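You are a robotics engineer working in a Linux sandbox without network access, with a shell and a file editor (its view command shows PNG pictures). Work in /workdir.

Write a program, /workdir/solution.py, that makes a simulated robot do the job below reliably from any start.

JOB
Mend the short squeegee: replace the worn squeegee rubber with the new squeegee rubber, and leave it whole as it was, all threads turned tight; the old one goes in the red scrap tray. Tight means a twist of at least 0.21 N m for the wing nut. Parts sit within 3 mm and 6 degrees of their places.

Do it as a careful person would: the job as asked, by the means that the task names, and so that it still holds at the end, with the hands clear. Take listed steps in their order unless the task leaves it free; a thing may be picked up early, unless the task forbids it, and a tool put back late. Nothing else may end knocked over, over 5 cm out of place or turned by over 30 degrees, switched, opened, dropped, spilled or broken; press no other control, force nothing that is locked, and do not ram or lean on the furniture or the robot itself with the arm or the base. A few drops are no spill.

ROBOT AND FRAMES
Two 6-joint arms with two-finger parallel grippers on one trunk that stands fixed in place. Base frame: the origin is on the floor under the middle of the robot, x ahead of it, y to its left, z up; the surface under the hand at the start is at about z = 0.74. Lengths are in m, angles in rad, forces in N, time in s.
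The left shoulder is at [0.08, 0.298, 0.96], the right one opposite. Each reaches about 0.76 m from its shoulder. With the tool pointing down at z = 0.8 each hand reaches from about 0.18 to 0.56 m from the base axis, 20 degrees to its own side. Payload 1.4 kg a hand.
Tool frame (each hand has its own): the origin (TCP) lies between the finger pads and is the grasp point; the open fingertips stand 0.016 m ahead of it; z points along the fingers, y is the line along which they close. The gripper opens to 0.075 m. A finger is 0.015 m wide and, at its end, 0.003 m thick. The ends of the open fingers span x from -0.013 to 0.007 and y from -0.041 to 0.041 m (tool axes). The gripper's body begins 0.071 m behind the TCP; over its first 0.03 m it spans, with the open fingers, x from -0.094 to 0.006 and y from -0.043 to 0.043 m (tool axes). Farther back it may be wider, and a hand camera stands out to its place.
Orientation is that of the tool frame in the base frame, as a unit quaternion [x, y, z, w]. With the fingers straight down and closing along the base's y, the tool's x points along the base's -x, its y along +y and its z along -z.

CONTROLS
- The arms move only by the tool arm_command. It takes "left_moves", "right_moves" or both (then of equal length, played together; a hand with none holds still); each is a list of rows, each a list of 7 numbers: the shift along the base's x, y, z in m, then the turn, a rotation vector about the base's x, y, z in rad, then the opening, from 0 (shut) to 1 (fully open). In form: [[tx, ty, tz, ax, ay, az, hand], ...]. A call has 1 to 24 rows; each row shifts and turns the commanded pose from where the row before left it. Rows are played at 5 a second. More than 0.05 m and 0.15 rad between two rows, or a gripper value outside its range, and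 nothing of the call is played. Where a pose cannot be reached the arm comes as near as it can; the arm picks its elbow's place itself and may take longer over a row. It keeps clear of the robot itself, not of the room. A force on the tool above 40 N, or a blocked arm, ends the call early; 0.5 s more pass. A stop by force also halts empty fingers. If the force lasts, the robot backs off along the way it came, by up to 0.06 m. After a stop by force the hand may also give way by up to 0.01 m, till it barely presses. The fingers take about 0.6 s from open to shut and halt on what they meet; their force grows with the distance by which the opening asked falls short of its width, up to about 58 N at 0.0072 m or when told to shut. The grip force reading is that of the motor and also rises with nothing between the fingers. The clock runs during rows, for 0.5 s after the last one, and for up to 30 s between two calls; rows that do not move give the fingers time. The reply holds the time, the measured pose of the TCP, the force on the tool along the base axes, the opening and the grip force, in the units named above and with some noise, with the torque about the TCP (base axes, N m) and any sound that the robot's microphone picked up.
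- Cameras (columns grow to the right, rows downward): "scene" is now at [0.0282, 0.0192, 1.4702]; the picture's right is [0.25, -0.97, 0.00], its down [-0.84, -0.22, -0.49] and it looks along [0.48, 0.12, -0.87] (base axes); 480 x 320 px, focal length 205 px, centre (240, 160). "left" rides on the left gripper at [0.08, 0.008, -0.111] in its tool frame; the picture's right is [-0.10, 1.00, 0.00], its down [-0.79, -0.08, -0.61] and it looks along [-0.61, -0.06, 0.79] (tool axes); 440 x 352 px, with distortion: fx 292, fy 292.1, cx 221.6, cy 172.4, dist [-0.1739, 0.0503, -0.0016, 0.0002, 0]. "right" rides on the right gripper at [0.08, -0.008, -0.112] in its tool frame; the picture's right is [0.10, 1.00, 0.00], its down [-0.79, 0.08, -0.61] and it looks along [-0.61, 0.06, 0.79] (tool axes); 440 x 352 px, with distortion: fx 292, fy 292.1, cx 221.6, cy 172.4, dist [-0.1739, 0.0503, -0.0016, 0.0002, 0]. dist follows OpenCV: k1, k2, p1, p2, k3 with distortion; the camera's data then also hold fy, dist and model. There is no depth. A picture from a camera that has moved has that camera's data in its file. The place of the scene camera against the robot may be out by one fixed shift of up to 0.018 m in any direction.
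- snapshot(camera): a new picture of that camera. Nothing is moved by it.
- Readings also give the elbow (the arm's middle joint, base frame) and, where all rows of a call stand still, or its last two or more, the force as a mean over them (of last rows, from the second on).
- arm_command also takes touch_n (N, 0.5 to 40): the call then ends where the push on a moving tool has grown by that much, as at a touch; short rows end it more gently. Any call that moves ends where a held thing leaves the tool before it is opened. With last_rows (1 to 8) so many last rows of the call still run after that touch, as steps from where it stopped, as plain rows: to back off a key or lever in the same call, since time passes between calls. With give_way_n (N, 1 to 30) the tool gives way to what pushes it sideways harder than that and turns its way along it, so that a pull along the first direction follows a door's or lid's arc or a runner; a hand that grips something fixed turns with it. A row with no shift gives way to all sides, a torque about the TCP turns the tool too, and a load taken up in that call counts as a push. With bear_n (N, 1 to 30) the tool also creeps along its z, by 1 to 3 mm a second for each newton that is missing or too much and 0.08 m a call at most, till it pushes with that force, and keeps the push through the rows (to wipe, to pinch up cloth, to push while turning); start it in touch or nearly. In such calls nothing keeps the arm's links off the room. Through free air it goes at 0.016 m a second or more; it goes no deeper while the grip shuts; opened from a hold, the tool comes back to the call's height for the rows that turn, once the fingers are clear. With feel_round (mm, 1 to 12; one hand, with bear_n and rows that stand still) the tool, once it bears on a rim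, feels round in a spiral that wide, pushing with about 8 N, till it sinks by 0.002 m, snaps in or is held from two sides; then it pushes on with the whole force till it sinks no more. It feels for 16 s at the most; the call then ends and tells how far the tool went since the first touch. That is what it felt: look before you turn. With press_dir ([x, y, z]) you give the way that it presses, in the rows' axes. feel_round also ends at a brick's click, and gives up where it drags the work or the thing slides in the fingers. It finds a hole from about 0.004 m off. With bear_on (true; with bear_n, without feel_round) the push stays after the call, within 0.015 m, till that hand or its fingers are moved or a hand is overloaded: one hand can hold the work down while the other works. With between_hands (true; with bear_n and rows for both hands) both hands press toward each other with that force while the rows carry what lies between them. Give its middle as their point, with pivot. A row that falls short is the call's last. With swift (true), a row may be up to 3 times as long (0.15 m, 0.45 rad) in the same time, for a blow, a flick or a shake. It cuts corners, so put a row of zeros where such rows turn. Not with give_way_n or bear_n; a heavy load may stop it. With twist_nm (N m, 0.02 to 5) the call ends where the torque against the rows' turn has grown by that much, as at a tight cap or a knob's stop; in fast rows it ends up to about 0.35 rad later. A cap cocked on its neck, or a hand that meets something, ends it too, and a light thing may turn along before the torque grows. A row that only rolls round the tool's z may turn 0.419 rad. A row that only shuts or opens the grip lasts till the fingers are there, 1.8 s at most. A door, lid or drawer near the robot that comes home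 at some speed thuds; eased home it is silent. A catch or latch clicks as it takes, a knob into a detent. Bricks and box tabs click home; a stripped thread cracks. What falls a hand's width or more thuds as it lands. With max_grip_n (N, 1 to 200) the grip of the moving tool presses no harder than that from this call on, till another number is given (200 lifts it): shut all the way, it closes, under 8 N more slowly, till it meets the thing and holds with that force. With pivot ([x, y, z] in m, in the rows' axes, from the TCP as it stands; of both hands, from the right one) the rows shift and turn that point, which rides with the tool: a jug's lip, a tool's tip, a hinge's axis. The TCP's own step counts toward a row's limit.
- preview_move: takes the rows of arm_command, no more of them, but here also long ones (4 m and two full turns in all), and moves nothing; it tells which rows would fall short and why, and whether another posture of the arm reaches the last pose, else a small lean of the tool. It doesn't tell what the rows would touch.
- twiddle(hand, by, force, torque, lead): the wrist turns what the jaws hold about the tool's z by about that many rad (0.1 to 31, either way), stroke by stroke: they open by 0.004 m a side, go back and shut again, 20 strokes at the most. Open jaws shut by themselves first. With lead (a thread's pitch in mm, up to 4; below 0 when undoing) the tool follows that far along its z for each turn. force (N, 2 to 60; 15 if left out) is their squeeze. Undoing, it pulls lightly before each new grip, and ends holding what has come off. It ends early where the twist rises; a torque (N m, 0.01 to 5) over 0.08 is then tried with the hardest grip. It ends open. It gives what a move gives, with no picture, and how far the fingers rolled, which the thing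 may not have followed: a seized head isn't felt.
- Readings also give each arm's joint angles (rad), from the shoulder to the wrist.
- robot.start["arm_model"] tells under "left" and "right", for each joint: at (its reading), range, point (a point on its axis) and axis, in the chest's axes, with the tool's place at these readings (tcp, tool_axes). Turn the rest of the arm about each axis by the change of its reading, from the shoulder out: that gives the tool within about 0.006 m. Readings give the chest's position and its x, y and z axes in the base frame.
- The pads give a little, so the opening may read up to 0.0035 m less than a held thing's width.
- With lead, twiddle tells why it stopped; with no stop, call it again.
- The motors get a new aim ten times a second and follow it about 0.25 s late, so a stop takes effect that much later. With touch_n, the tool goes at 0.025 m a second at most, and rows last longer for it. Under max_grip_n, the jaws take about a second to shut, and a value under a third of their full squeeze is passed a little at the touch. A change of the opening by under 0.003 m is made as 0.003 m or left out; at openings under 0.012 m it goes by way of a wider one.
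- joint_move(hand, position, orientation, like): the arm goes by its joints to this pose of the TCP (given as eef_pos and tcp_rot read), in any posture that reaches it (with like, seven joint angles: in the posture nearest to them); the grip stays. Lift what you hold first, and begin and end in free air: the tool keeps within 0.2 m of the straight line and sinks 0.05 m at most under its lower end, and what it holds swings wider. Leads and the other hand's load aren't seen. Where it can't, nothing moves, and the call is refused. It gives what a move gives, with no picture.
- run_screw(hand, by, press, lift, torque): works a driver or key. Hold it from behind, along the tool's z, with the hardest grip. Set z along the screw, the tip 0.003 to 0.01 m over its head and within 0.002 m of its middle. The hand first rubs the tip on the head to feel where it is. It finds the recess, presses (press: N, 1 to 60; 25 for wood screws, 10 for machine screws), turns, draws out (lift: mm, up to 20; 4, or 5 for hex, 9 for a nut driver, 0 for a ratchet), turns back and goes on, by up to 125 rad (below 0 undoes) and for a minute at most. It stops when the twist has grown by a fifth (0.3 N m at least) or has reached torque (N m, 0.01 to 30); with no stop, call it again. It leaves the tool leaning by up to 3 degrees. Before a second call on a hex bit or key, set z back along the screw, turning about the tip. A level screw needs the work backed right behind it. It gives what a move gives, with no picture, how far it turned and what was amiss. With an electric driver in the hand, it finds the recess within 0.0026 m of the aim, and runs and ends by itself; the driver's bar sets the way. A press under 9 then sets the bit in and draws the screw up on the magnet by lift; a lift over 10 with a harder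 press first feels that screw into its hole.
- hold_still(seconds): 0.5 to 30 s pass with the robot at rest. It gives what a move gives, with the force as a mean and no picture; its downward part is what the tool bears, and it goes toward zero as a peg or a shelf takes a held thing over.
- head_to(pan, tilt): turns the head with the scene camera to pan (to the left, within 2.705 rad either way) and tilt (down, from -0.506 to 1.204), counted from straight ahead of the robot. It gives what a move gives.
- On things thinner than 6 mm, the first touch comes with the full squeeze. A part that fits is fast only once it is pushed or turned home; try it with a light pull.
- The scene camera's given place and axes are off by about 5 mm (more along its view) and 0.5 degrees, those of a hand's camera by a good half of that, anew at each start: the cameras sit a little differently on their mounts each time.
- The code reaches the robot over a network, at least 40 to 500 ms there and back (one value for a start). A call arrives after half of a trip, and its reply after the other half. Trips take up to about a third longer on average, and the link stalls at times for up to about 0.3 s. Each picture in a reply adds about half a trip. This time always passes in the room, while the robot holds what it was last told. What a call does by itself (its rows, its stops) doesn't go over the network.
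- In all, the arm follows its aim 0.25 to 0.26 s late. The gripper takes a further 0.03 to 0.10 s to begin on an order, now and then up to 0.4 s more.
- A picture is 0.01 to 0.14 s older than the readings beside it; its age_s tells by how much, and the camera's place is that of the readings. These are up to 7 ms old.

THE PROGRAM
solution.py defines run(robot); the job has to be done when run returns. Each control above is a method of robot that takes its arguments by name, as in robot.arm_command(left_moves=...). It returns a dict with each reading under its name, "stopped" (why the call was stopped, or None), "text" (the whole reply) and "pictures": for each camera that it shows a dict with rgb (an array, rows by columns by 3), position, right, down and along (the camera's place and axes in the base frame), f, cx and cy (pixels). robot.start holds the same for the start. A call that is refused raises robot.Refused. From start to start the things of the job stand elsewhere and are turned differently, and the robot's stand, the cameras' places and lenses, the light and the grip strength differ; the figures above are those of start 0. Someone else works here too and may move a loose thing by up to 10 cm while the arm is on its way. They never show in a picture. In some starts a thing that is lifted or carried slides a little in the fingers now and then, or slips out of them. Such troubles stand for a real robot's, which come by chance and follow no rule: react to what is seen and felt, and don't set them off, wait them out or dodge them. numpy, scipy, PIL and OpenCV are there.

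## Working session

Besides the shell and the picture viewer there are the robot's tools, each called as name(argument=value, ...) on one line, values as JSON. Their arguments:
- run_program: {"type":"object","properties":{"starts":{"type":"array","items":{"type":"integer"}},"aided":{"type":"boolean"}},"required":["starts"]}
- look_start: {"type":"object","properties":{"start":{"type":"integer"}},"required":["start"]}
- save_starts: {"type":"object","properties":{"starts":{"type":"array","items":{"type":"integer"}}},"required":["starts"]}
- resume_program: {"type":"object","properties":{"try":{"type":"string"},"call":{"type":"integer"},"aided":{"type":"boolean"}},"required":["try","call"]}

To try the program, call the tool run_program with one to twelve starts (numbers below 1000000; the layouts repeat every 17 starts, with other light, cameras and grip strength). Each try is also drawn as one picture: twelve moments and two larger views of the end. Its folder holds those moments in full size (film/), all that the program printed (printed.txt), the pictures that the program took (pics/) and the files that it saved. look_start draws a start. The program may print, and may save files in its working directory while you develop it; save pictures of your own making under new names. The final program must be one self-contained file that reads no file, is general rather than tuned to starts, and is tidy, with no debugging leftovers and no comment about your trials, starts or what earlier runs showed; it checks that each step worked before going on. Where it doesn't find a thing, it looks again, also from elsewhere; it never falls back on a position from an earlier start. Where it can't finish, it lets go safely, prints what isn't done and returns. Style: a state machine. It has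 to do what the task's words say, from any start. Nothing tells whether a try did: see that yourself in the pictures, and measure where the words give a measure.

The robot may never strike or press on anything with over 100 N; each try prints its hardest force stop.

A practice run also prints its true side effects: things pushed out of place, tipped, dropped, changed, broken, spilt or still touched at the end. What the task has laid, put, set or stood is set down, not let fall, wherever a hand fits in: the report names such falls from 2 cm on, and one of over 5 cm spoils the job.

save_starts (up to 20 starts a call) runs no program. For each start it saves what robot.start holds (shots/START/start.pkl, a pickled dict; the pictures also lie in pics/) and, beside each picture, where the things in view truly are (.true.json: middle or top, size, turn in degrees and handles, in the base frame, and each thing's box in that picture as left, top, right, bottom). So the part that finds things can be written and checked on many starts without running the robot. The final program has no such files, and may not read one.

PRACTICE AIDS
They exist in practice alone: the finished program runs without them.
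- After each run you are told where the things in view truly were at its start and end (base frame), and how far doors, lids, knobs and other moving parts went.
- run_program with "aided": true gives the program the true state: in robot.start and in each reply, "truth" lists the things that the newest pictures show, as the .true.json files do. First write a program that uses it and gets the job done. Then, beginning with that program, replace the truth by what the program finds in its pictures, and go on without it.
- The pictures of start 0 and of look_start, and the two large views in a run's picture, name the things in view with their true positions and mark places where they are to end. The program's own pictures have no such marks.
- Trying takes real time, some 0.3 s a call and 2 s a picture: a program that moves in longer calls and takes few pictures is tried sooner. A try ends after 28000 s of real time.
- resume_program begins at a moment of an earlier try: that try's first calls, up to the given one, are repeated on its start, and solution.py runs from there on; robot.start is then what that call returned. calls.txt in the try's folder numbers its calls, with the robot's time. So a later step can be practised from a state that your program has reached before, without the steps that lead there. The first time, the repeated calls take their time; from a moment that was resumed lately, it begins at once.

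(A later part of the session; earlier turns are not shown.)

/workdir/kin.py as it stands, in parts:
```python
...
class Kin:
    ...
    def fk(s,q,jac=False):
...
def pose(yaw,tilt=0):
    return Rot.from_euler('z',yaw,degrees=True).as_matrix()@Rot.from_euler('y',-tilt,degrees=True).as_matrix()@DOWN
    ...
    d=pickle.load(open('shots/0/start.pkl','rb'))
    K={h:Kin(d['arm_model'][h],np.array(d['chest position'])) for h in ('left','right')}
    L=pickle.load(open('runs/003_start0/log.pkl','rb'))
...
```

```bash
cd /workdir; cat > vis.py <<'EOF'
import numpy as np, cv2
from scipy.spatial.transform import Rotation as Rot
ZB=0.749
def rotv(w): return Rot.from_rotvec(w).as_matrix()
def vec(R): return Rot.from_matrix(R).as_rotvec()

class View:
    """A picture with its camera's pose."""
    def __init__(s,pic):
        s.rgb=np.asarray(pic['rgb']); s.h,s.w=s.rgb.shape[:2]
        s.f=np.array([pic['f'],pic.get('fy',pic['f'])]); s.c=np.array([pic['cx'],pic['cy']])
        s.dist=np.array(pic.get('dist',np.zeros(5)),float)
        s.R=Rot.from_matrix(np.array([pic['right'],pic['down'],pic['along']]).T).as_matrix()
        s.t=np.array(pic['position'],float)
        s.Rr,s.tr=s.R.copy(),s.t.copy()
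        s.log=np.log(s.rgb.astype(np.float32)+8)
        s.mask=None
    def pix_cam(s,Q):
        z=np.maximum(Q[...,2],1e-3); x=Q[...,0]/z; y=Q[...,1]/z
        k1,k2,p1,p2,k3=(float(v) for v in s.dist); r2=np.minimum(x*x+y*y,2.5); k=1+r2*(k1+r2*(k2+r2*k3))
        u=x*k+2*p1*x*y+p2*(r2+2*x*x); v=y*k+p1*(r2+2*y*y)+2*p2*x*y
        return np.stack([u*float(s.f[0])+float(s.c[0]),v*float(s.f[1])+float(s.c[1])],-1)
    def pix(s,P): return s.pix_cam((np.asarray(P)-s.t)@s.R)
    def rays_cam(s,uv):
        K=np.array([[s.f[0],0,s.c[0]],[0,s.f[1],s.c[1]],[0,0,1]])
        n=cv2.undistortPointsIter(np.asarray(uv,float).reshape(-1,1,2),K,s.dist,None,None,(cv2.TERM_CRITERIA_COUNT,20,0)).reshape(-1,2)
        return np.c_[n,np.ones(len(n))]
    def hit(s,uv,z):
        d=s.rays_cam(uv)@s.R.T
        return s.t+d*((z-s.t[2])/d[:,2])[:,None]
    def grid(s,x0,y0,nx,ny,res,z):
        ex=(s.R[0]*res).astype(np.float32); ey=(s.R[1]*res).astype(np.float32); o=((np.array([x0,y0,z])-s.t)@s.R).astype(np.float32)
        Q=o+np.arange(nx,dtype=np.float32)[:,None,None]*ex+np.arange(ny,dtype=np.float32)[None,:,None]*ey
        return s.pix_cam(Q).astype(np.float32)
    def nudge(s,d):
        s.t=s.t+d[:3]; s.R=rotv(d[3:])@s.R
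    def slide(s,P):
        """How the board points under fixed pixels move with the pose (n,2,6)."""
        d=P-s.t; n=len(d); J=np.zeros((n,3,6)); J[:,:,:3]=np.eye(3)
        J[:,0,4]=d[:,2];J[:,0,5]=-d[:,1];J[:,1,3]=-d[:,2];J[:,1,5]=d[:,0];J[:,2,3]=d[:,1];J[:,2,4]=-d[:,0]
        return J[:,:2]-(d[:,:2]/d[:,2:3])[:,:,None]*J[:,2:3]

def chroma(L):
    return L[...,0]-L[...,2], L[...,1]-(L[...,0]+L[...,2])/2
def disk(r): return cv2.getStructuringElement(cv2.MORPH_ELLIPSE,(2*r+1,2*r+1))
def box_hull(v,lo,hi,n=6):
    g=[np.linspace(a,b,n) for a,b in zip(lo,hi)]; g[2]=g[2][[0,-1]]
    P=np.stack(np.meshgrid(*g),-1).reshape(-1,3)
    return cv2.convexHull(np.clip(v.pix(P),-2000,2000).astype(np.int32))
def wood_mask(v,tone,boxes=()):
    L=cv2.GaussianBlur(v.log,(0,0),1.0); a,b=chroma(L); lum=L.mean(2)
    m=(np.abs(a-tone[0])<0.17)&(np.abs(b-tone[1])<0.07)&(lum>tone[2]-0.9)
    m=cv2.morphologyEx(m.astype(np.uint8),cv2.MORPH_OPEN,disk(2))
    n,lab,st,_=cv2.connectedComponentsWithStats(1-m,connectivity=4)
    small=st[:,4]<700; small[0]=True
    m=small[lab].astype(np.uint8)
    for lo,hi in boxes: cv2.fillConvexPoly(m,box_hull(v,lo,hi),0)
    m[[0,-1]]=0; m[:,[0,-1]]=0
    return cv2.erode(m,disk(3))

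RES=0.0007; BLK=16
class Board:
    def __init__(s,lo,hi):
        s.x0,s.y0=lo; s.nx=int((hi[0]-lo[0])/RES/BLK+1)*BLK; s.ny=int((hi[1]-lo[1])/RES/BLK+1)*BLK
        s.views=[]; s.map=None
        i,j=np.meshgrid((np.arange(s.nx//BLK)+.5)*BLK-.5,(np.arange(s.ny//BLK)+.5)*BLK-.5,indexing='ij')
        s.cent=np.stack([s.x0+i*RES,s.y0+j*RES,0*i+ZB],-1)
    def flat(s,v):
        """Band-passed top view of the board in a picture: features, validity, block window."""
        uv=v.pix(s.cent); ok=(uv[...,0]>0)&(uv[...,0]<v.w-1)&(uv[...,1]>0)&(uv[...,1]<v.h-1)
        ok[ok]=v.mask[uv[ok][:,1].astype(int),uv[ok][:,0].astype(int)]>0
        ok&=np.linalg.norm(s.cent-v.t,axis=-1)<0.45
        if not ok.any(): return None
        i,j=np.nonzero(ok); i0,i1,j0,j1=max(i.min()-1,0),min(i.max()+2,ok.shape[0]),max(j.min()-1,0),min(j.max()+2,ok.shape[1])
        g=v.grid(s.x0+i0*BLK*RES,s.y0+j0*BLK*RES,(i1-i0)*BLK,(j1-j0)*BLK,RES,ZB)
        im=cv2.remap(v.log,g,None,cv2.INTER_LINEAR); m=cv2.remap(v.mask,g,None,cv2.INTER_NEAREST).astype(np.float32)
        im=im*m[...,None]
        def sm(sg): return cv2.GaussianBlur(im,(0,0),sg)/np.maximum(cv2.GaussianBlur(m,(0,0),sg),1e-3)[...,None]
        F=(sm(1.3)-sm(4.0))*m[...,None]
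        m=cv2.erode(m,disk(3))
        return F,m,(i0,i1,j0,j1)
    @staticmethod
    def shifts(A,B):
        """Blockwise normal equations for the shift between two top views."""
        (a0,a1,a2,a3),(b0,b1,b2,b3)=A[2],B[2]
        i0,i1,j0,j1=max(a0,b0),min(a1,b1),max(a2,b2),min(a3,b3)
        if i1-i0<1 or j1-j0<1: return None
        def cut(X,k): return X[k][(i0-X[2][0])*BLK:(i1-X[2][0])*BLK,(j0-X[2][2])*BLK:(j1-X[2][2])*BLK]
        m=cut(A,1)*cut(B,1)
        if m.sum()<2000: return None
        a,b=cut(A,0),cut(B,0)
        def bs(X):
            if X.ndim==3: X=X[...,0]+X[...,1]+X[...,2]
            return cv2.resize(X*m,(j1-j0,i1-i0),interpolation=cv2.INTER_AREA).astype(float)
        n=bs(m); aa,bb,ab=bs(a*a),bs(b*b),bs(a*b)
        ka=np.repeat(np.repeat(1/np.sqrt(aa+1e-7),BLK,0),BLK,1).astype(np.float32)[...,None]
        kb=np.repeat(np.repeat(1/np.sqrt(bb+1e-7),BLK,0),BLK,1).astype(np.float32)[...,None]
        gx=(cv2.Sobel(a,-1,0,1)*ka+cv2.Sobel(b,-1,0,1)*kb)/16; gy=(cv2.Sobel(a,-1,1,0)*ka+cv2.Sobel(b,-1,1,0)*kb)/16
        d=a*ka-b*kb; ncc=ab/np.sqrt(aa*bb+1e-14)
        xy=bs(gx*gy); H=np.stack([bs(gx*gx),xy,xy,bs(gy*gy)],-1); r=np.stack([bs(gx*d),bs(gy*d)],-1)
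        ok=(n>0.3)&(ncc>0.55)
        i,j=np.nonzero(ok)
        w=(n*12/(2*(1-ncc)+0.04))[ok]
        return (i+i0,j+j0),H[ok].reshape(-1,2,2)*(w/RES**2)[:,None,None],r[ok]*(w/RES)[:,None],int((n>0.3).sum())
    @staticmethod
    def solve(terms,prior,n):
        """Robust least squares; terms are (columns, J, H, b)."""
        x=np.zeros(n)
        for it in range(4):
            A=prior[0].copy(); g=prior[1].copy()
            for col,J,H,b in terms:
                e=b-np.einsum('nab,nb->na',H,J@x[col])
                chi=np.einsum('na,na->n',e,np.linalg.solve(H+np.eye(2)*1e3,e[...,None])[...,0])
                w=1/(1+chi/(np.median(chi)*2+1))
                Jw=J*w[:,None,None]
                A[np.ix_(col,col)]+=np.einsum('nai,naj->ij',Jw,H@J); g[col]+=np.einsum('nai,na->i',Jw,b)
            x=np.linalg.solve(A,g)
        return x,A
    def render(s):
        F=np.zeros((s.nx,s.ny,3),np.float32); W=np.zeros((s.nx,s.ny),np.float32)
        for v in s.views:
            f,m,(i0,i1,j0,j1)=s.flat(v); sl=np.s_[i0*BLK:i1*BLK,j0*BLK:j1*BLK]
            d=np.linalg.norm(s.cent[i0:i1,j0:j1]-v.t,axis=-1)
            q=cv2.resize((((v.t[2]-ZB)/d)**2*(0.25/d)**4).astype(np.float32),m.shape[::-1])
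            w=q*m*cv2.blur(m,(9,9))
            F[sl]+=f*w[...,None]; W[sl]+=w
        s.map=(F/np.maximum(W,1e-9)[...,None],(W>0).astype(np.float32),(0,s.nx//BLK,0,s.ny//BLK))
    def coarse(s,v,reach):
        fl=s.flat(v)
        if fl is None: return 0
        F,m,(i0,i1,j0,j1)=fl
        half=lambda X: cv2.resize(X,None,fx=.5,fy=.5,interpolation=cv2.INTER_AREA)
        f,m=half(F*m[...,None]),half(m); R=int(reach/RES/2)+1; h=8
        M=cv2.copyMakeBorder(half(s.map[0]),R,R,R,R,cv2.BORDER_CONSTANT,value=0)
        q=cv2.cornerMinEigenVal(f.mean(2),7)*(cv2.blur(m,(9,9))>0.9)*(cv2.blur(m,(17,17))>0.7)
        q*=half(s.map[1][i0*BLK:i1*BLK,j0*BLK:j1*BLK])>0.5
        q[:h]=q[-h-1:]=0; q[:,:h]=q[:,-h-1:]=0
        peak=(q==cv2.dilate(q,disk(6)))&(q>0); ii,jj=np.nonzero(peak); o=np.argsort(-q[ii,jj])[:60]
        src,dst=[],[]
        for i,j in zip(ii[o],jj[o]):
            I,J=i+i0*BLK//2,j+j0*BLK//2
            t=f[i-h:i+h+1,j-h:j+h+1]; W=M[I-h:I+h+1+2*R,J-h:J+h+1+2*R]
            c=cv2.matchTemplate(W,t,cv2.TM_CCORR); e=cv2.boxFilter((W*W).sum(2),-1,(2*h+1,2*h+1),normalize=False)[h:-h,h:-h]
            tt=(t*t).sum(); c=c/np.sqrt(np.maximum(e,0.3*tt)*tt)
            _,best,_,(dj,di)=cv2.minMaxLoc(c)
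            if best>0.55: src.append((I,J)); dst.append((I+di-R,J+dj-R))
        if len(src)<5: return 0
        to=lambda X: np.c_[(np.array(X)*2+.5)*RES+[s.x0,s.y0],np.full(len(X),ZB)]
        src,dst=to(src),to(dst)
        _,inl=cv2.estimateAffine2D(src[:,:2]*1e3,dst[:,:2]*1e3,ransacReprojThreshold=2+reach*80)
        if inl is None or inl.sum()<5: return 0
        w=inl[:,0].astype(float); uv=v.pix(src); sig=np.r_[[reach/2]*3,[reach*2]*3]; tot=np.zeros(6)
        for it in range(8):
            P=v.hit(uv,ZB); e=(dst-P)[:,:2]; J=v.slide(P)
            if it>1: w=1/(1+(np.linalg.norm(e,axis=1)/0.0015)**2)**2
            A=np.einsum('n,nai,naj->ij',w,J,J)/0.001**2+np.diag(sig**-2.); g=np.einsum('n,nai,na->i',w,J,e)/0.001**2-tot/sig**2
            d=np.linalg.solve(A,g); v.nudge(d); tot+=d
        return int((w>0.2).sum())
    def fine(s,v,iters=8):
        sig=np.r_[[0.005]*3,[0.03]*3]; tot=np.zeros(6)
        for it in range(iters):
            fl=s.flat(v); sh=fl and s.shifts(fl,s.map)
            if not sh or len(sh[1])<8: return None
            P=s.cent[sh[0]]; J=v.slide(P)
            d,A=s.solve([(np.arange(6),J,sh[1],sh[2])],(np.diag(sig**-2.),-tot/sig**2),6)
            v.nudge(d); tot+=d
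            if np.abs(J@d).mean()<1.5e-5: break
        return len(sh[1]),sh[3],np.linalg.inv(A)
    def adjust(s,iters=6,pairs=None):
        V=s.views; n=6*len(V); sig=np.tile(np.r_[[0.01]*3,[0.05]*3],len(V))
        for it in range(iters):
            fl=[s.flat(v) for v in V]; terms=[]
            for a in range(len(V)):
                for b in range(a):
                    if pairs and not pairs(a,b): continue
                    sh=s.shifts(fl[a],fl[b])
                    if sh and len(sh[1])>=8:
                        P=s.cent[sh[0]]
                        terms.append((np.r_[6*a:6*a+6,6*b:6*b+6],np.concatenate([V[a].slide(P),-V[b].slide(P)],2),sh[1],sh[2]))
            x,A=s.solve(terms,(np.diag(sig**-2.),np.zeros(n)),n)
            for k,v in enumerate(V): v.nudge(x[6*k:6*k+6])
            if np.abs(x.reshape(-1,6)[:,:3]).max()<5e-5: break
        s.render()
        return it,np.abs(x.reshape(-1,6)[:,:3]).max(),len(terms)
EOF
cat > t_map.py <<'EOF'
import pickle,sys,time
from vis import *
np.set_printoptions(suppress=True,linewidth=170)
run=sys.argv[1]
D=pickle.load(open(f'runs/{run}/log.pkl','rb')); S=D['S']; log=D['log']
B=Board(S[:2]+[-0.2,-0.4],S[:2]+[0.14,0.4])
tones={}; last={}
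def boxes(m): return [(S+[-0.036-m,-0.092-m,0],S+[0.07+m,0.092+m,0.036])]
for k,e in enumerate(log):
    v=View(e['pic']); e['v']=v; h=e['hand']; t0=time.time()
    if h not in tones:
        g=np.stack(np.meshgrid(np.linspace(-0.14,-0.05,20),np.linspace(-0.3,0.3,60),[0]),-1).reshape(-1,3)+S
        uv=v.pix(g).round().astype(int); ok=(uv[:,0]>=0)&(uv[:,0]<v.w)&(uv[:,1]>=0)&(uv[:,1]<v.h)
        L=v.log[uv[ok,1],uv[ok,0]]; a,b=chroma(L); tones[h]=[np.median(a),np.median(b),np.median(L.mean(1))]; print(tones[h])
    if h in last:
        p=last[h]; Rc=p.Rr.T@p.R; tc=p.Rr.T@(p.t-p.tr)
        v.R=v.Rr@Rc; v.t=v.tr+v.Rr@tc
    v.mask=wood_mask(v,tones[h],boxes(0.01))
    if k==0:
        B.views.append(v); B.render(); last[h]=v; continue
    n=B.coarse(v,0.04); v.mask=wood_mask(v,tones[h],boxes(0.008)); n2=B.coarse(v,0.008); f=B.fine(v)
    e['ok']=bool(f and f[0]>20 and n2>5)
    if e['ok']: last[h]=v
    msg=''
    if e['ok'] and e['tag']=='v' and h=='left' and len(B.views)<13:
        B.views.append(v); msg=B.adjust(6)
    print(k,h,e['tag'],n,n2,f and f[:2],np.round((v.t-v.tr)*1000,1),np.round(np.degrees(vec(v.R@v.Rr.T)),2),msg,round(time.time()-t0,2))
    if k>int(sys.argv[2]): break
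cv2.imwrite('my/map.png',np.clip(128+B.map[0][::-1,::-1,::-1]*600,0,255).astype(np.uint8))
EOF
python3 t_map.py 005_start0 32
```

```text
[np.float32(0.3205657), np.float32(0.060500145), np.float32(5.3079143)]
1 left v 39 46 (307, 358) [-6.3  1.7  1.9] [ 2.8   1.64 -0.02] (2, np.float64(3.333839854056436e-05), 1) 0.47
2 left v 51 55 (292, 338) [-14.2   3.   -1.4] [3.53 0.52 0.01] (1, np.float64(1.5618657119383428e-05), 3) 0.45
3 left v 51 52 (345, 406) [-20.3   6.7  -5.5] [ 3.98 -0.49 -0.04] (1, np.float64(1.8817914398897996e-05), 6) 0.52
4 left v 43 55 (316, 357) [-16.4   4.6   2.6] [ 3.98  0.17 -0.03] (1, np.float64(1.5267084936023792e-05), 10) 0.67
5 left v 42 53 (299, 346) [-15.4   6.7   4.8] [ 4.09 -0.17  0.29] (1, np.float64(2.79645133984939e-05), 15) 0.66
6 left v 51 51 (337, 389) [-8.3  3.3  4.9] [3.5  1.06 0.16] (1, np.float64(2.47796527025418e-05), 21) 0.86
7 left v 52 55 (366, 400) [-1.3  0.9  3.5] [2.59 1.98 0.09] (1, np.float64(2.604363346268148e-05), 28) 0.97
8 left v 47 47 (289, 308) [-0.1 -2.7  4.3] [ 2.51  2.09 -0.03] (1, np.float64(1.5764195527937876e-05), 36) 1.17
9 left v 27 31 (179, 183) [ 1.8 -6.9  4.1] [ 1.86  2.2  -0.09] (1, np.float64(1.229868888385124e-05), 44) 1.18
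10 left v 43 47 (288, 315) [-0.6  2.1  3.7] [2.23 2.28 0.21] (0, np.float64(4.7595968204621505e-05), 54) 0.87
11 left v 46 52 (321, 354) [-6.7  4.2  1.4] [3.04 1.23 0.05] (0, np.float64(3.6569368112853454e-05), 65) 0.99
12 left v 39 40 (266, 303) [-12.9   6.1  -1.6] [3.58 0.37 0.03] (0, np.float64(3.786911480406859e-05), 77) 1.11
13 left v 31 32 (212, 246) [-13.8  11.9   4.7] [ 4.16 -0.32  0.29]  0.1
14 left v 43 44 (264, 287) [-8.1  9.1  5.2] [3.71 0.59 0.06]  0.14
15 left v 36 40 (229, 251) [-12.2   2.4   5.5] [3.66 0.52 0.26]  0.14
16 left nut 28 38 (230, 255) [-10.9   3.8   1.4] [3.81 0.62 0.05]  0.12
17 left nut 28 28 (183, 204) [-12.5   0.5   5.9] [ 3.67  0.5  -0.11]  0.11
18 left nut 36 38 (209, 238) [-12.6  -2.    4.7] [ 3.48  0.79 -0.1 ]  0.16
19 left nut 19 24 (135, 142) [-11.7  -3.4   0.4] [ 3.35  1.29 -0.21]  0.1
20 left nut 21 28 (199, 211) [-9.8 -3.9 -4.6] [ 3.16  1.54 -0.15]  0.11
21 left nut 15 18 (122, 132) [-10.2  -2.7   0.9] [3.22 1.14 0.3 ]  0.09
22 left nut 29 35 (207, 236) [-12.3  -0.4   4.6] [3.56 0.96 0.29]  0.15
23 left nut 22 29 (187, 209) [-12.    2.5   5.3] [3.85 0.74 0.25]  0.12
24 left nut 27 43 (237, 273) [-10.    2.1   1.6] [ 4.24  0.97 -0.24]  0.16
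25 left nut 36 39 (219, 258) [-12.2   1.9   5.1] [ 3.87  1.62 -0.06]  0.15
26 left nut 33 37 (217, 249) [-13.1   0.2   3.9] [3.08 1.74 0.1 ]  0.15
27 left nut 8 16 (95, 102) [-12.3  -1.5  -0.1] [2.53 1.37 0.11]  0.1
28 left nut 21 33 (193, 206) [-10.9  -1.9  -5.3] [ 2.64  0.85 -0.09]  0.12
29 left nut 11 14 (108, 113) [-11.2   0.1  -0.2] [2.69 1.25 0.53]  0.08
30 left nut 28 35 (186, 204) [-12.8   1.3   4.1] [3.09 1.52 0.67]  0.14
31 left nut 26 33 (207, 239) [-11.8   3.7   4.8] [3.9  1.54 0.42]  0.13
32 left base 38 41 (233, 260) [-13.    0.8   4.3] [3.34 1.82 0.1 ]  0.18
33 left step 41 42 (230, 258) [-13.2   0.7   4.4] [3.3  1.81 0.11]  0.19
```

View /workdir/my/map.png

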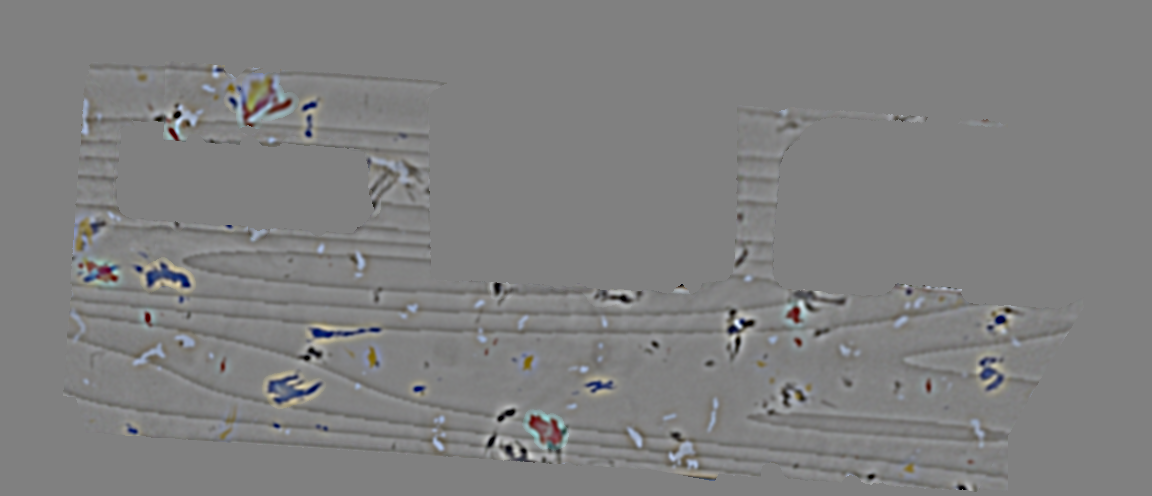

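```bash
cd /workdir; cat > t_tip.py <<'EOF'
import pickle,sys
from vis import *
np.set_printoptions(suppress=True,linewidth=170,precision=4)
rows=[]
for h in ('left','right'):
  for sg in (-1,1):
    row=[]
    for s in [0,1,3,4,5,6,9,11]:
        d=pickle.load(open(f'shots/{s}/start.pkl','rb')); v=View(d['pictures'][h])
        p=np.array(d[h+'_eef_pos']); R=Rot.from_quat(d[h+'_tcp_rot']).as_matrix(); w=d[h+'_width']
        if sg==1: print(h,s,R.T@(v.t-p),np.degrees(vec(R.T@v.R)),v.f,v.c,v.dist)
        P=np.array([[0.006,0,-0.02],[0.006,0,0.016],[0.006,0.003,0.016],[0.006,0.003,0.0],[0.006,0.003,0.016],[0.006,0,0.016],[-0.004,0,0.016]]); P[:,1]=(P[:,1]+w/2)*sg
        uv=v.pix(p+P@R.T); c=uv[1].round().astype(int)
        k=5; im=cv2.resize(v.rgb[c[1]-15:c[1]+45,c[0]-22:c[0]+22],None,fx=k,fy=k,interpolation=cv2.INTER_CUBIC)
        im=(255*(im/255.)**0.6).astype(np.uint8)
        q=((uv-(c-[22,15])+.5)*k-.5).round().astype(np.int32)
        cv2.polylines(im,[q],False,(255,0,255),1)
        row.append(im)
    rows.append(np.hstack(row))
cv2.imwrite('my/a.png',np.vstack(rows)[...,::-1])
EOF
python3 t_tip.py; python3 -c "
import cv2;print(cv2.imread('my/map.png')[350:360,300:303,1].T)"
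```

```text
left 0 [ 0.0804  0.0082 -0.1115] [-28.555  -31.4873  91.8322] [292.  292.1] [221.6 172.4] [-0.1739  0.0503 -0.0016  0.0002  0.    ]
left 1 [ 0.08    0.0082 -0.1115] [-28.4082 -31.3564  91.8084] [292.  292.1] [221.6 172.4] [-0.1739  0.0503 -0.0016  0.0002  0.    ]
left 3 [ 0.0799  0.0078 -0.1113] [-28.4832 -31.412   91.8603] [292.  292.1] [221.6 172.4] [-0.1739  0.0503 -0.0016  0.0002  0.    ]
left 4 [ 0.0802  0.008  -0.1116] [-28.4639 -31.4401  91.7231] [292.  292.1] [221.6 172.4] [-0.1739  0.0503 -0.0016  0.0002  0.    ]
left 5 [ 0.0799  0.0076 -0.1115] [-28.4283 -31.4965  91.8309] [292.  292.1] [221.6 172.4] [-0.1739  0.0503 -0.0016  0.0002  0.    ]
left 6 [ 0.0802  0.008  -0.1114] [-28.3853 -31.4597  91.8066] [292.  292.1] [221.6 172.4] [-0.1739  0.0503 -0.0016  0.0002  0.    ]
left 9 [ 0.0804  0.0079 -0.1115] [-28.4723 -31.3984  91.8326] [292.  292.1] [221.6 172.4] [-0.1739  0.0503 -0.0016  0.0002  0.    ]
left 11 [ 0.08    0.0077 -0.1114] [-28.5926 -31.2649  91.8135] [292.  292.1] [221.6 172.4] [-0.1739  0.0503 -0.0016  0.0002  0.    ]
right 0 [ 0.0803 -0.0078 -0.1112] [-30.5842 -27.7784  81.1215] [292.  292.1] [221.6 172.4] [-0.1739  0.0503 -0.0016  0.0002  0.    ]
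right 1 [ 0.0806 -0.0076 -0.1111] [-30.5752 -27.7174  81.0876] [292.  292.1] [221.6 172.4] [-0.1739  0.0503 -0.0016  0.0002  0.    ]
right 3 [ 0.0798 -0.0076 -0.1111] [-30.5939 -27.6167  81.0593] [292.  292.1] [221.6 172.4] [-0.1739  0.0503 -0.0016  0.0002  0.    ]
right 4 [ 0.0806 -0.0079 -0.1109] [-30.5778 -27.7974  81.0325] [292.  292.1] [221.6 172.4] [-0.1739  0.0503 -0.0016  0.0002  0.    ]
right 5 [ 0.0798 -0.0078 -0.1113] [-30.5915 -27.8305  81.0464] [292.  292.1] [221.6 172.4] [-0.1739  0.0503 -0.0016  0.0002  0.    ]
right 6 [ 0.0797 -0.0081 -0.1113] [-30.602  -27.7375  81.039 ] [292.  292.1] [221.6 172.4] [-0.1739  0.0503 -0.0016  0.0002  0.    ]
right 9 [ 0.0805 -0.0076 -0.1111] [-30.4835 -27.7485  81.0504] [292.  292.1] [221.6 172.4] [-0.1739  0.0503 -0.0016  0.0002  0.    ]
right 11 [ 0.08   -0.0081 -0.1108] [-30.7105 -27.5176  81.0668] [292.  292.1] [221.6 172.4] [-0.1739  0.0503 -0.0016  0.0002  0.    ]
[[144 148 149 144 128 101  75  66  82 115]
 [149 153 154 148 129  98  67  57  75 111]
 [153 157 159 152 132  97  63  49  66 103]]
```

View /workdir/my/a.png

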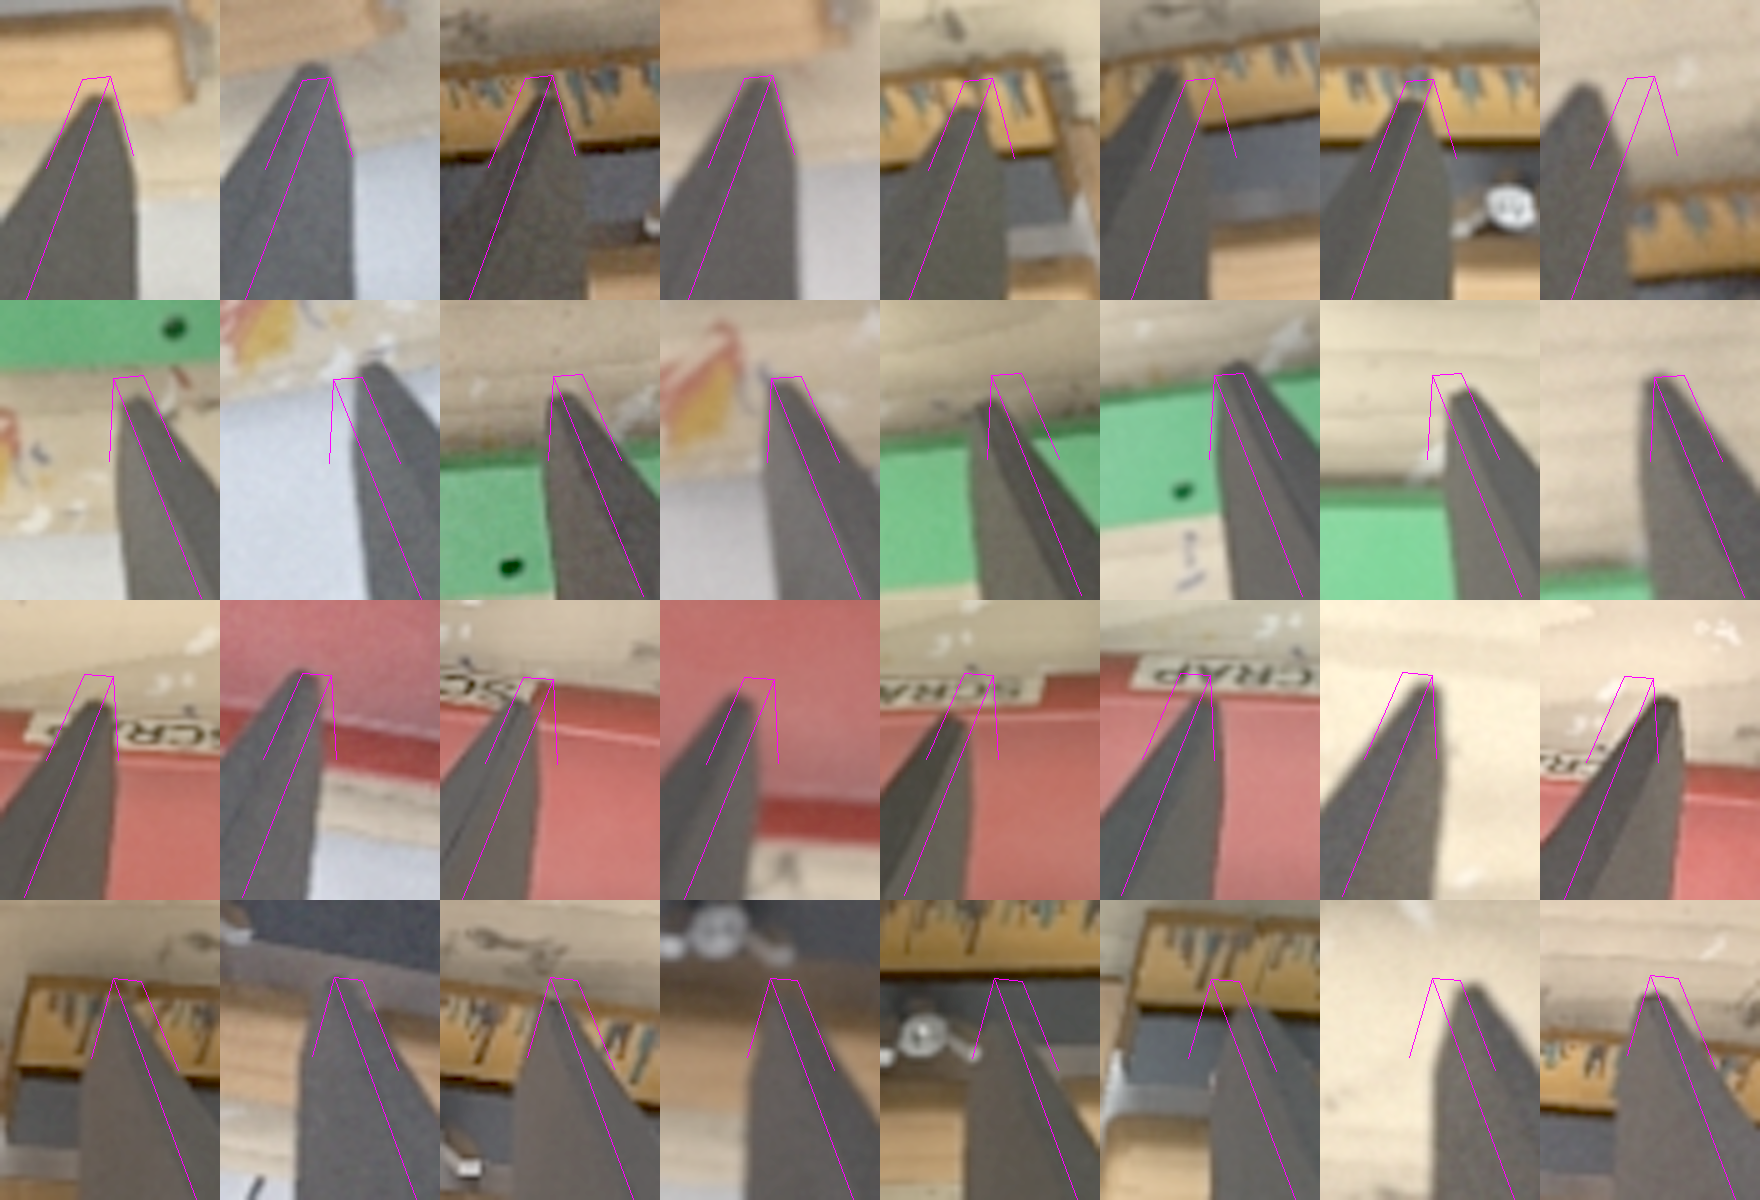

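```bash
cd /workdir; cat >> vis.py <<'EOF'

def sample(img,uv):
    return cv2.remap(img,uv.astype(np.float32),None,cv2.INTER_LINEAR,borderMode=cv2.BORDER_REPLICATE)
def outline(eye,half,step=0.003):
    """Points along the silhouette of a box about the origin, and the edges' directions."""
    P,T=[],[]
    for k in range(3):
        a,b=[i for i in range(3) if i!=k]
        for sa in (-1,1):
            for sb in (-1,1):
                if (sa*eye[a]>half[a])==(sb*eye[b]>half[b]): continue
                n=max(2,int(2*half[k]/step)); q=np.zeros((n,3)); q[:,k]=np.linspace(-1,1,n)*(half[k]-0.002); q[:,a]=sa*half[a]; q[:,b]=sb*half[b]
                P.append(q); T.append(np.tile(np.eye(3)[k],(n,1)))
    return np.vstack(P),np.vstack(T)
def edge_offsets(score,uv,nrm,reach,least):
    """Along each normal, where the score falls most steeply."""
    d=np.arange(-reach-1.5,reach+1.6,0.5); tan=nrm[:,::-1]*[1,-1]
    prof=sum(sample(score,(uv+tan*k)[:,None]+nrm[:,None]*d[None,:,None]) for k in (-1,0,1))/3
    g=(prof[:,:-4]-prof[:,4:])/2; d=d[2:-2]
    k=np.argmax(g[:,1:-1]*(1-0.4*(d[1:-1]/(reach+1))**2),1)+1; i=np.arange(len(k))
    a,b,c=g[i,k-1],g[i,k],g[i,k+1]
    off=d[k]+0.5*np.clip((a-c)/np.minimum(2*(a-2*b+c),-1e-9),-1,1)
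    h,w=score.shape
    ok=(b>least)&(uv[:,0]>3)&(uv[:,0]<w-4)&(uv[:,1]>3)&(uv[:,1]<h-4)&(b>=a)&(b>=c)
    return off,ok
EOF
cat > t_ba.py <<'EOF'
import pickle,sys,time
from vis import *
from scipy.optimize import least_squares
np.set_printoptions(suppress=True,linewidth=170,precision=4)
run=sys.argv[1]
D=pickle.load(open(f'runs/{run}/log.pkl','rb')); S=D['S']; log=D['log']
B=Board(S[:2]+[-0.2,-0.4],S[:2]+[0.14,0.4])
tones={}; last={}
def boxes(m): return [(S+[-0.036-m,-0.092-m,0],S+[0.07+m,0.092+m,0.036])]
def gauge(vs):
    # similarity of the plane that brings the bar to its true place
    half=np.array([0.011,0.08,0.004]); x=np.zeros(4)
    def T(x,P): return S+np.r_[x[:2],0]+(1+x[3])*(P+[0,0,0.019])@rotv([0,0,x[2]]).T
    for reach in (25,12,6,3,2,2):
        obs=[]
        for v in vs:
            P,Tn=outline(rotv([0,0,x[2]]).T@(v.t-T(x,np.zeros(3))),half)
            uv=v.pix(T(x,P)); tn=v.pix(T(x,P+Tn*1e-4))-uv; n=tn[:,::-1]*[1,-1]; n/=np.linalg.norm(n,axis=1)[:,None]
            n*=np.sign(np.sum(n*(uv-v.pix(T(x,P*[0.9,0.98,0.9]))),1))[:,None]
            sc=-np.minimum(v.rgb[...,0].astype(np.float32),130)
            off,ok=edge_offsets(sc,uv,n,reach,4)
            obs.append((v,P[ok],(uv+n*off[:,None])[ok],n[ok]))
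        f=lambda x: np.concatenate([np.sum((v.pix(T(x[:4],P))-u)*n,1)+x[4] for v,P,u,n in obs])
        r=least_squares(lambda x:np.r_[f(x),x[4]*(100 if reach>3 else 0.1),x[3]*(1e4 if reach>10 else 0)],np.r_[x,0],loss='cauchy',f_scale=reach/8); x=r.x[:4]
    print('gauge',r.x,np.median(np.abs(r.fun)),len(r.fun))
    return x
def regauge(x,vs):
    Q=rotv([0,0,-x[2]])
    for v in vs: v.t=S+Q@(v.t-S-np.r_[x[:2],0])/(1+x[3]); v.R=Q@v.R
done=[]
for k,e in enumerate(log):
    v=View(e['pic']); e['v']=v; h=e['hand']
    if h not in tones:
        g=np.stack(np.meshgrid(np.linspace(-0.14,-0.05,20),np.linspace(-0.3,0.3,60),[0]),-1).reshape(-1,3)+S
        uv=v.pix(g).round().astype(int); ok=(uv[:,0]>=0)&(uv[:,0]<v.w)&(uv[:,1]>=0)&(uv[:,1]<v.h)
        L=v.log[uv[ok,1],uv[ok,0]]; a,b=chroma(L); tones[h]=[np.median(a),np.median(b),np.median(L.mean(1))]
    if h in last:
        p=last[h]; Rc=p.Rr.T@p.R; tc=p.Rr.T@(p.t-p.tr)
        v.R=v.Rr@Rc; v.t=v.tr+v.Rr@tc
    v.mask=wood_mask(v,tones[h],boxes(0.01))
    if k==0:
        B.views.append(v); B.render(); last[h]=v; e['ok']=True; done.append(v); continue
    n=B.coarse(v,0.05); v.mask=wood_mask(v,tones[h],boxes(0.008)); n2=B.coarse(v,0.008); f=B.fine(v)
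    e['ok']=bool(f and f[0]>20 and n2>5)
    if e['ok']: last[h]=v; done.append(v)
    else: print('fail',k,h,e['tag'],n,n2,f and f[:2])
    if e['ok'] and e['tag']=='v' and sum(u.hand==h for u in B.views[1:])<11:
        v.hand=h; B.views.append(v); B.adjust(3,pairs=lambda a,b:(a-b)<4 or (a+b)%3==0)
        if k==4:
            regauge(gauge([log[2]['v'],log[4]['v']]),done); B.render()
B.views[0].hand='left'
for v in B.views: v.mask=wood_mask(v,tones[v.hand],boxes(0.002))
print(B.adjust(4))
# intrinsics check
V=B.views; n=6*len(V)+8; fl=[B.flat(v) for v in V]; terms=[]
def Jin(v,P):
    uv=v.pix(P); out=[]
    for k in range(4):
        f,c,d=v.f.copy(),v.c.copy(),v.dist.copy()
        if k==0: v.f=f*1.001
        if k==1: v.c=c+[0.1,0]
        if k==2: v.c=c+[0,0.1]
        if k==3: v.dist=d+[0.001,0,0,0,0]
        out.append((v.hit(uv,ZB)-P)[:,:2]/[0.001,0.1,0.1,0.001][k]); v.f,v.c,v.dist=f,c,d
    J=np.zeros((len(P),2,8)); o=0 if v.hand=='left' else 4; J[:,:,o:o+4]=np.stack(out,-1); return J
for a in range(len(V)):
    for b in range(a):
        sh=B.shifts(fl[a],fl[b])
        if sh and len(sh[1])>=8:
            P=B.cent[sh[0]]
            terms.append((np.r_[6*a:6*a+6,6*b:6*b+6,n-8:n],np.concatenate([V[a].slide(P),-V[b].slide(P),Jin(V[a],P)-Jin(V[b],P)],2),sh[1],sh[2]))
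x,A=B.solve(terms,(np.diag(np.r_[np.tile(np.r_[[0.01]*3,[0.05]*3],len(V)),[0.05,10,10,0.1]*2]**-2.),np.zeros(n)),n)
print('intr',x[-8:],np.sqrt(np.diag(np.linalg.inv(A)))[-8:])
regauge(gauge([e['v'] for e in log if e['ok'] and e['tag']=='nut']),done); B.render()
out=[]
for e in log:
    if e['ok']:
        v=e['v']; v.mask=wood_mask(v,tones[e['hand']],boxes(0.002)); f=B.fine(v)
        if f: e['pose']=(v.R,v.t); e['cov']=f[2]
    del e['v']
pickle.dump(D,open(f'my/ba_{run}.pkl','wb'))
print(np.median(B.map[0][B.map[1]>0]))
cv2.imwrite('my/map.png',np.clip(128+B.map[0][::-1,::-1,::-1]*600,0,255).astype(np.uint8))
EOF
for s in 0 1; do (time python3 t_ba.py 005_start$s) > my/o$s.txt 2>&1 & done; wait; for s in 3 4; do (time python3 t_ba.py 005_start$s) > my/o$s.txt 2>&1 & done; wait; tail -n 12 my/o[0134].txt
```

```text
==> my/o0.txt <==
gauge [-0.0172 -0.0013 -0.0663 -0.0014 -0.3322] 0.10729226191291905 186
(1, np.float64(2.2811016766078488e-05), 233)
intr [ 0.0018 -0.6323  0.1105 -0.0004  0.0021 -0.5993  0.1676 -0.0005] [0.0003 0.0594 0.1083 0.0001 0.0003 0.0694 0.1014 0.0001]
gauge [ 0.0005 -0.0001 -0.0012 -0.0024 -0.2716] 0.19014506217549926 2285
0.0025210897

real	0m51.588s
user	0m50.383s
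sys	0m0.675s

==> my/o1.txt <==
fail 72 right nut 0 0 None
fail 74 right nut 0 0 None
fail 80 right nut 7 5 (41, 51)
fail 82 right nut 0 0 None
(1, np.float64(4.535227174184608e-05), 231)
intr [ 0.0013 -0.4259 -0.0311 -0.0005  0.0015 -0.7908 -0.0486 -0.0003] [0.0004 0.0667 0.1414 0.0001 0.0004 0.0671 0.1396 0.0001]
gauge [ 0.008  -0.0004 -0.1126 -0.0988  0.0953] 0.7530871264752925 416
0.00206084

real	0m59.320s
user	0m58.762s
sys	0m0.782s

==> my/o3.txt <==
gauge [ 0.0053 -0.0032 -0.0141  0.0069 -0.1841] 0.12301499896301996 178
fail 79 right nut 4 5 (52, 58)
fail 81 right nut 0 0 None
(1, np.float64(3.954612912809787e-05), 235)
intr [ 0.0015 -0.6058  0.2567 -0.0004  0.0025 -0.6844  0.2766 -0.0005] [0.0003 0.0558 0.1002 0.0001 0.0003 0.0609 0.0991 0.0001]
gauge [ 0.0004  0.0003 -0.0015 -0.0026 -0.1372] 0.2115383168871819 2682
0.0024957657

real	1m1.048s
user	1m0.086s
sys	0m0.619s

==> my/o4.txt <==
gauge [-0.0117  0.0062 -0.0089 -0.0316 -0.4137] 0.10112039317177884 179
fail 74 right nut 0 0 (63, 66)
fail 80 right nut 0 0 (44, 49)
fail 82 right nut 0 0 None
(1, np.float64(4.020124174490444e-05), 234)
intr [ 0.0023 -0.7609  0.3714 -0.0004  0.0028 -0.7234  0.2403 -0.0004] [0.0003 0.0582 0.1097 0.0001 0.0003 0.0681 0.1167 0.0001]
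gauge [ 0.0005 -0.0004 -0.002  -0.0006 -0.384 ] 0.16134437259597134 2353
0.0022616507

real	1m6.170s
user	1m5.286s
sys	0m0.860s
```

```bash
cd /workdir; sed -i "s/s.c=np.array(\[pic\['cx'\],pic\['cy'\]\])/s.c=np.array([pic['cx'],pic['cy']])-0.5/" vis.py; for s in 0 3; do (time python3 t_ba.py 005_start$s) > my/o$s.txt 2>&1 & done; wait;  python3 t_ba.py 005_start4 > my/o4.txt; grep -h -e intr -e gauge my/o[034].txt
cat > t_kin.py <<'EOF'
import pickle,sys
from kin import *
from vis import *
from scipy.optimize import least_squares
np.set_printoptions(suppress=True,linewidth=190,precision=2)
for run in sys.argv[2:]:
  D=pickle.load(open(f'my/ba_{run}.pkl','rb')); st=D['start']
  for h in ('left','right'):
    K=Kin(st['arm_model'][h],np.array(st['chest position']))
    E=[e for e in D['log'] if e['hand']==h and 'pose' in e]
    rows=[]
    for e in E:
        v=View(e['pic']); q=np.array(e['r'][h+'_joint angles']); p,R,J=K.fk(q,True)
        rows.append((v.Rr,v.tr,q,p,R,J,*e['pose']))
    def res(x,mode):
        out=[]
        for Rr,tr,q,p,R,J,Rv,tv in rows:
            dq=x[:6].copy()
            if mode>=1:
                # gravity torque proxies
                dq[1]+=x[12]*J[2,1]; dq[2]+=x[13]*J[2,2]; dq[3]+=x[14]*J[2,3]
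            if mode>=2:
                dq+=x[21:27]*(q[K.idx]-K.at[K.idx])
            q2=q.copy(); q2[K.idx]+=dq; p2,R2=K.fk(q2)
            Q=R2@R.T; Rc=Q@Rr; tc=p2+Q@(tr-p)
            tc=tc+R2@x[6:9]; Rc=rotv(R2@x[9:12])@Rc
            if mode>=1: 
                W=rotv(x[18:21]); tc=W@(tc-D['S'])+D['S']+x[15:18]; Rc=W@Rc
            tip=Rr.T@(p+R[:,2]*0.016-tr)
            out.append(np.r_[(tv+Rv@tip-tc-Rc@tip)*1e3,np.degrees(vec(Rv@Rc.T))])
        return np.array(out)
    for mode in (0,1,2):
        r=least_squares(lambda x:np.r_[(res(x,mode)*[1,1,1,3,3,3]).ravel(),x/np.r_[[0.05]*6,[0.003]*3,[0.005]*3,[0.05]*3,[0.003]*3,[0.003]*3,[0.02]*6]],np.zeros(27))
        R=res(r.x,mode); x=r.x
        print(run,h,mode,'rms',R.std(0),'dq',np.degrees(x[:6]),'mount',x[6:9]*1e3,np.degrees(x[9:12]))
        if mode: print('      sag',x[12:15]*100,'base',x[15:18]*1e3,np.degrees(x[18:21]),'gain%',x[21:]*100)
        if mode==1 and sys.argv[1]=='v':
            for e,a in zip(E,R): print('   ',e['tag'],a,np.array(e['r'][h+'_joint angles'])[K.idx],e['r'][h+'_ft_force'],e['r'][h+'_moment'])
EOF
python3 t_kin.py n 005_start0 005_start3 005_start4
```

```text
gauge [-0.0165 -0.0012 -0.0652 -0.0002 -0.3322] 0.11305125244345672 182
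intr [ 0.0019 -0.2002  0.585  -0.0004  0.0022 -0.1417  0.6404 -0.0005] [0.0003 0.0593 0.1081 0.0001 0.0003 0.0691 0.101  0.0001]
gauge [ 0.0003 -0.0001 -0.0006 -0.003  -0.2602] 0.17592732788567145 2261
gauge [ 0.0054 -0.0029 -0.0135  0.0075 -0.185 ] 0.11791715353307577 176
intr [ 0.0016 -0.1571  0.741  -0.0004  0.0024 -0.2318  0.701  -0.0005] [0.0003 0.0555 0.0997 0.0001 0.0003 0.0602 0.0985 0.0001]
gauge [ 0.0002  0.0002 -0.0006 -0.0021 -0.1325] 0.1432215786100745 2682
gauge [-0.0113  0.0064 -0.0081 -0.0306 -0.4273] 0.11197304366968197 178
intr [ 0.0024 -0.3369  0.8467 -0.0004  0.0028 -0.3372  0.6995 -0.0004] [0.0003 0.0579 0.1095 0.0001 0.0003 0.0681 0.1163 0.0001]
gauge [ 0.0003 -0.0003 -0.0017 -0.0011 -0.3781] 0.1602371772103139 2333
005_start0 left 0 rms [1.64 2.12 3.07 0.38 0.56 0.3 ] dq [-0.17  1.59 -1.64  2.22  2.47  3.62] mount [ 1.1   0.32 -2.49] [ 0.19  0.56 -0.04]
005_start0 left 1 rms [1.38 1.06 2.87 0.33 0.51 0.3 ] dq [0.39 0.09 0.51 2.34 1.95 4.32] mount [ 1.76  0.55 -1.95] [-0.    0.43 -0.05]
      sag [ -0.22   1.13 -12.48] base [11.37  1.01 -0.72] [ 0.28 -0.48 -0.15] gain% [0. 0. 0. 0. 0. 0.]
005_start0 left 2 rms [1.38 1.06 2.87 0.34 0.5  0.29] dq [ 0.48  0.67 -0.5   2.42  1.93  4.29] mount [1.86 0.56 0.46] [-0.    0.36 -0.05]
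      sag [ 3.06 -2.75 -8.02] base [10.27  1.49 -0.12] [ 0.29 -0.45 -0.14] gain% [-0.45  0.68  0.05 -0.98 -2.31 -0.14]
005_start0 right 0 rms [0.77 0.86 1.03 0.16 0.11 0.11] dq [-1.29  0.88  0.14  0.44 -1.65 -0.09] mount [ 4.02  0.08 -3.35] [-0.31 -0.17 -0.01]
005_start0 right 1 rms [0.58 0.63 0.7  0.11 0.07 0.11] dq [-0.97 -0.41  0.97  0.34 -2.16  0.38] mount [ 3.87 -0.33 -1.32] [-0.3  -0.07  0.  ]
      sag [-3.43  2.61 -2.17] base [ 3.93 -2.51  1.03] [-0.28 -0.38  0.14] gain% [0. 0. 0. 0. 0. 0.]
005_start0 right 2 rms [0.57 0.62 0.69 0.11 0.06 0.11] dq [-0.91 -0.18  0.56  0.5  -2.17  0.44] mount [ 3.79 -0.38 -0.93] [-0.31 -0.06  0.  ]
      sag [-2.1   0.93 -1.55] base [ 3.83 -3.13  0.81] [-0.3  -0.38  0.15] gain% [-0.37  0.48  0.34  0.   -0.52  0.02]
005_start3 left 0 rms [0.83 1.15 1.15 0.2  0.11 0.19] dq [ 0.64 -0.79  1.64 -1.84  1.32  1.56] mount [ 4.66 -0.98 -3.62] [-0.37 -0.23  0.01]
005_start3 left 1 rms [0.6  0.94 0.52 0.1  0.09 0.19] dq [ 0.31 -0.74  0.57 -1.39  0.94  1.22] mount [ 3.71 -0.84 -2.08] [-0.31  0.    0.01]
      sag [-3.08  2.13 -3.3 ] base [-4.05  1.37  1.99] [ 0.22 -0.33  0.03] gain% [0. 0. 0. 0. 0. 0.]
005_start3 left 2 rms [0.58 0.94 0.47 0.1  0.08 0.17] dq [ 0.34 -0.26 -0.11 -1.23  0.93  1.19] mount [ 3.76 -0.81 -1.6 ] [-0.31  0.    0.01]
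      sag [ 0.01 -1.68 -1.59] base [-4.25  1.81  1.7 ] [ 0.23 -0.32  0.03] gain% [-0.24  0.94  0.36 -0.16 -0.32 -0.16]
005_start3 right 0 rms [1.13 1.62 0.89 0.21 0.21 0.18] dq [-0.22  2.21 -2.62  2.79  1.39 -2.07] mount [ 0.81  1.28 -1.67] [-0.18  0.28 -0.07]
005_start3 right 1 rms [0.93 0.94 0.59 0.11 0.13 0.18] dq [ 0.16  0.43 -0.4   2.68  1.09 -1.56] mount [2.25 1.64 1.62] [-0.01 -0.03 -0.06]
      sag [-1.49  1.27 -3.5 ] base [8.67 0.69 0.32] [-0.19 -0.2   0.14] gain% [0. 0. 0. 0. 0. 0.]
005_start3 right 2 rms [0.89 0.92 0.59 0.1  0.13 0.17] dq [ 0.18  0.73 -1.05  2.88  1.09 -1.61] mount [2.1  1.57 2.42] [-0.02 -0.02 -0.06]
      sag [-0.52  0.06 -1.13] base [ 7.75  0.01 -0.2 ] [-0.22 -0.15  0.14] gain% [-0.78  0.14  0.04 -0.62 -0.62 -0.12]
005_start4 left 0 rms [0.98 1.96 1.08 0.16 0.2  0.15] dq [-1.49  1.8  -2.12  3.13 -0.37 -1.22] mount [ 1.09  0.05 -2.6 ] [0.29 0.24 0.  ]
005_start4 left 1 rms [0.54 0.74 0.36 0.09 0.1  0.15] dq [-0.62 -0.    0.01  2.97 -0.76 -0.2 ] mount [ 1.75  0.27 -2.8 ] [ 0.13  0.11 -0.  ]
      sag [-1.47  0.65 -6.36] base [11.4   0.47 -1.45] [ 0.2  -0.27 -0.16] gain% [0. 0. 0. 0. 0. 0.]
005_start4 left 2 rms [0.52 0.73 0.35 0.09 0.09 0.15] dq [-0.54  0.27 -0.71  3.06 -0.8  -0.22] mount [ 1.79  0.26 -1.73] [ 0.11  0.09 -0.  ]
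      sag [-0.23 -1.97 -2.83] base [10.71  1.12 -1.48] [ 0.22 -0.28 -0.16] gain% [-0.41  0.23  0.17 -0.69 -0.47 -0.08]
005_start4 right 0 rms [0.85 0.72 0.7  0.15 0.11 0.17] dq [-0.2   0.5  -0.11  0.3   0.48  1.65] mount [1.08 0.65 2.27] [ 0.06 -0.13 -0.01]
005_start4 right 1 rms [0.71 0.69 0.47 0.09 0.07 0.16] dq [-0.18 -0.2   0.09  0.59  0.11  1.73] mount [0.55 0.68 1.88] [ 0.09 -0.05 -0.  ]
      sag [-2.95  2.85 -2.74] base [ 1.24 -1.19 -1.26] [-0.12 -0.36  0.04] gain% [0. 0. 0. 0. 0. 0.]
005_start4 right 2 rms [0.69 0.67 0.42 0.09 0.07 0.15] dq [-0.11  0.3  -0.49  0.65  0.09  1.77] mount [0.52 0.68 2.08] [ 0.09 -0.04 -0.  ]
      sag [-0.1  -0.68 -2.01] base [ 1.16 -2.01 -1.17] [-0.16 -0.36  0.06] gain% [-0.46  0.92  0.41  0.12 -0.6  -0.07]
```

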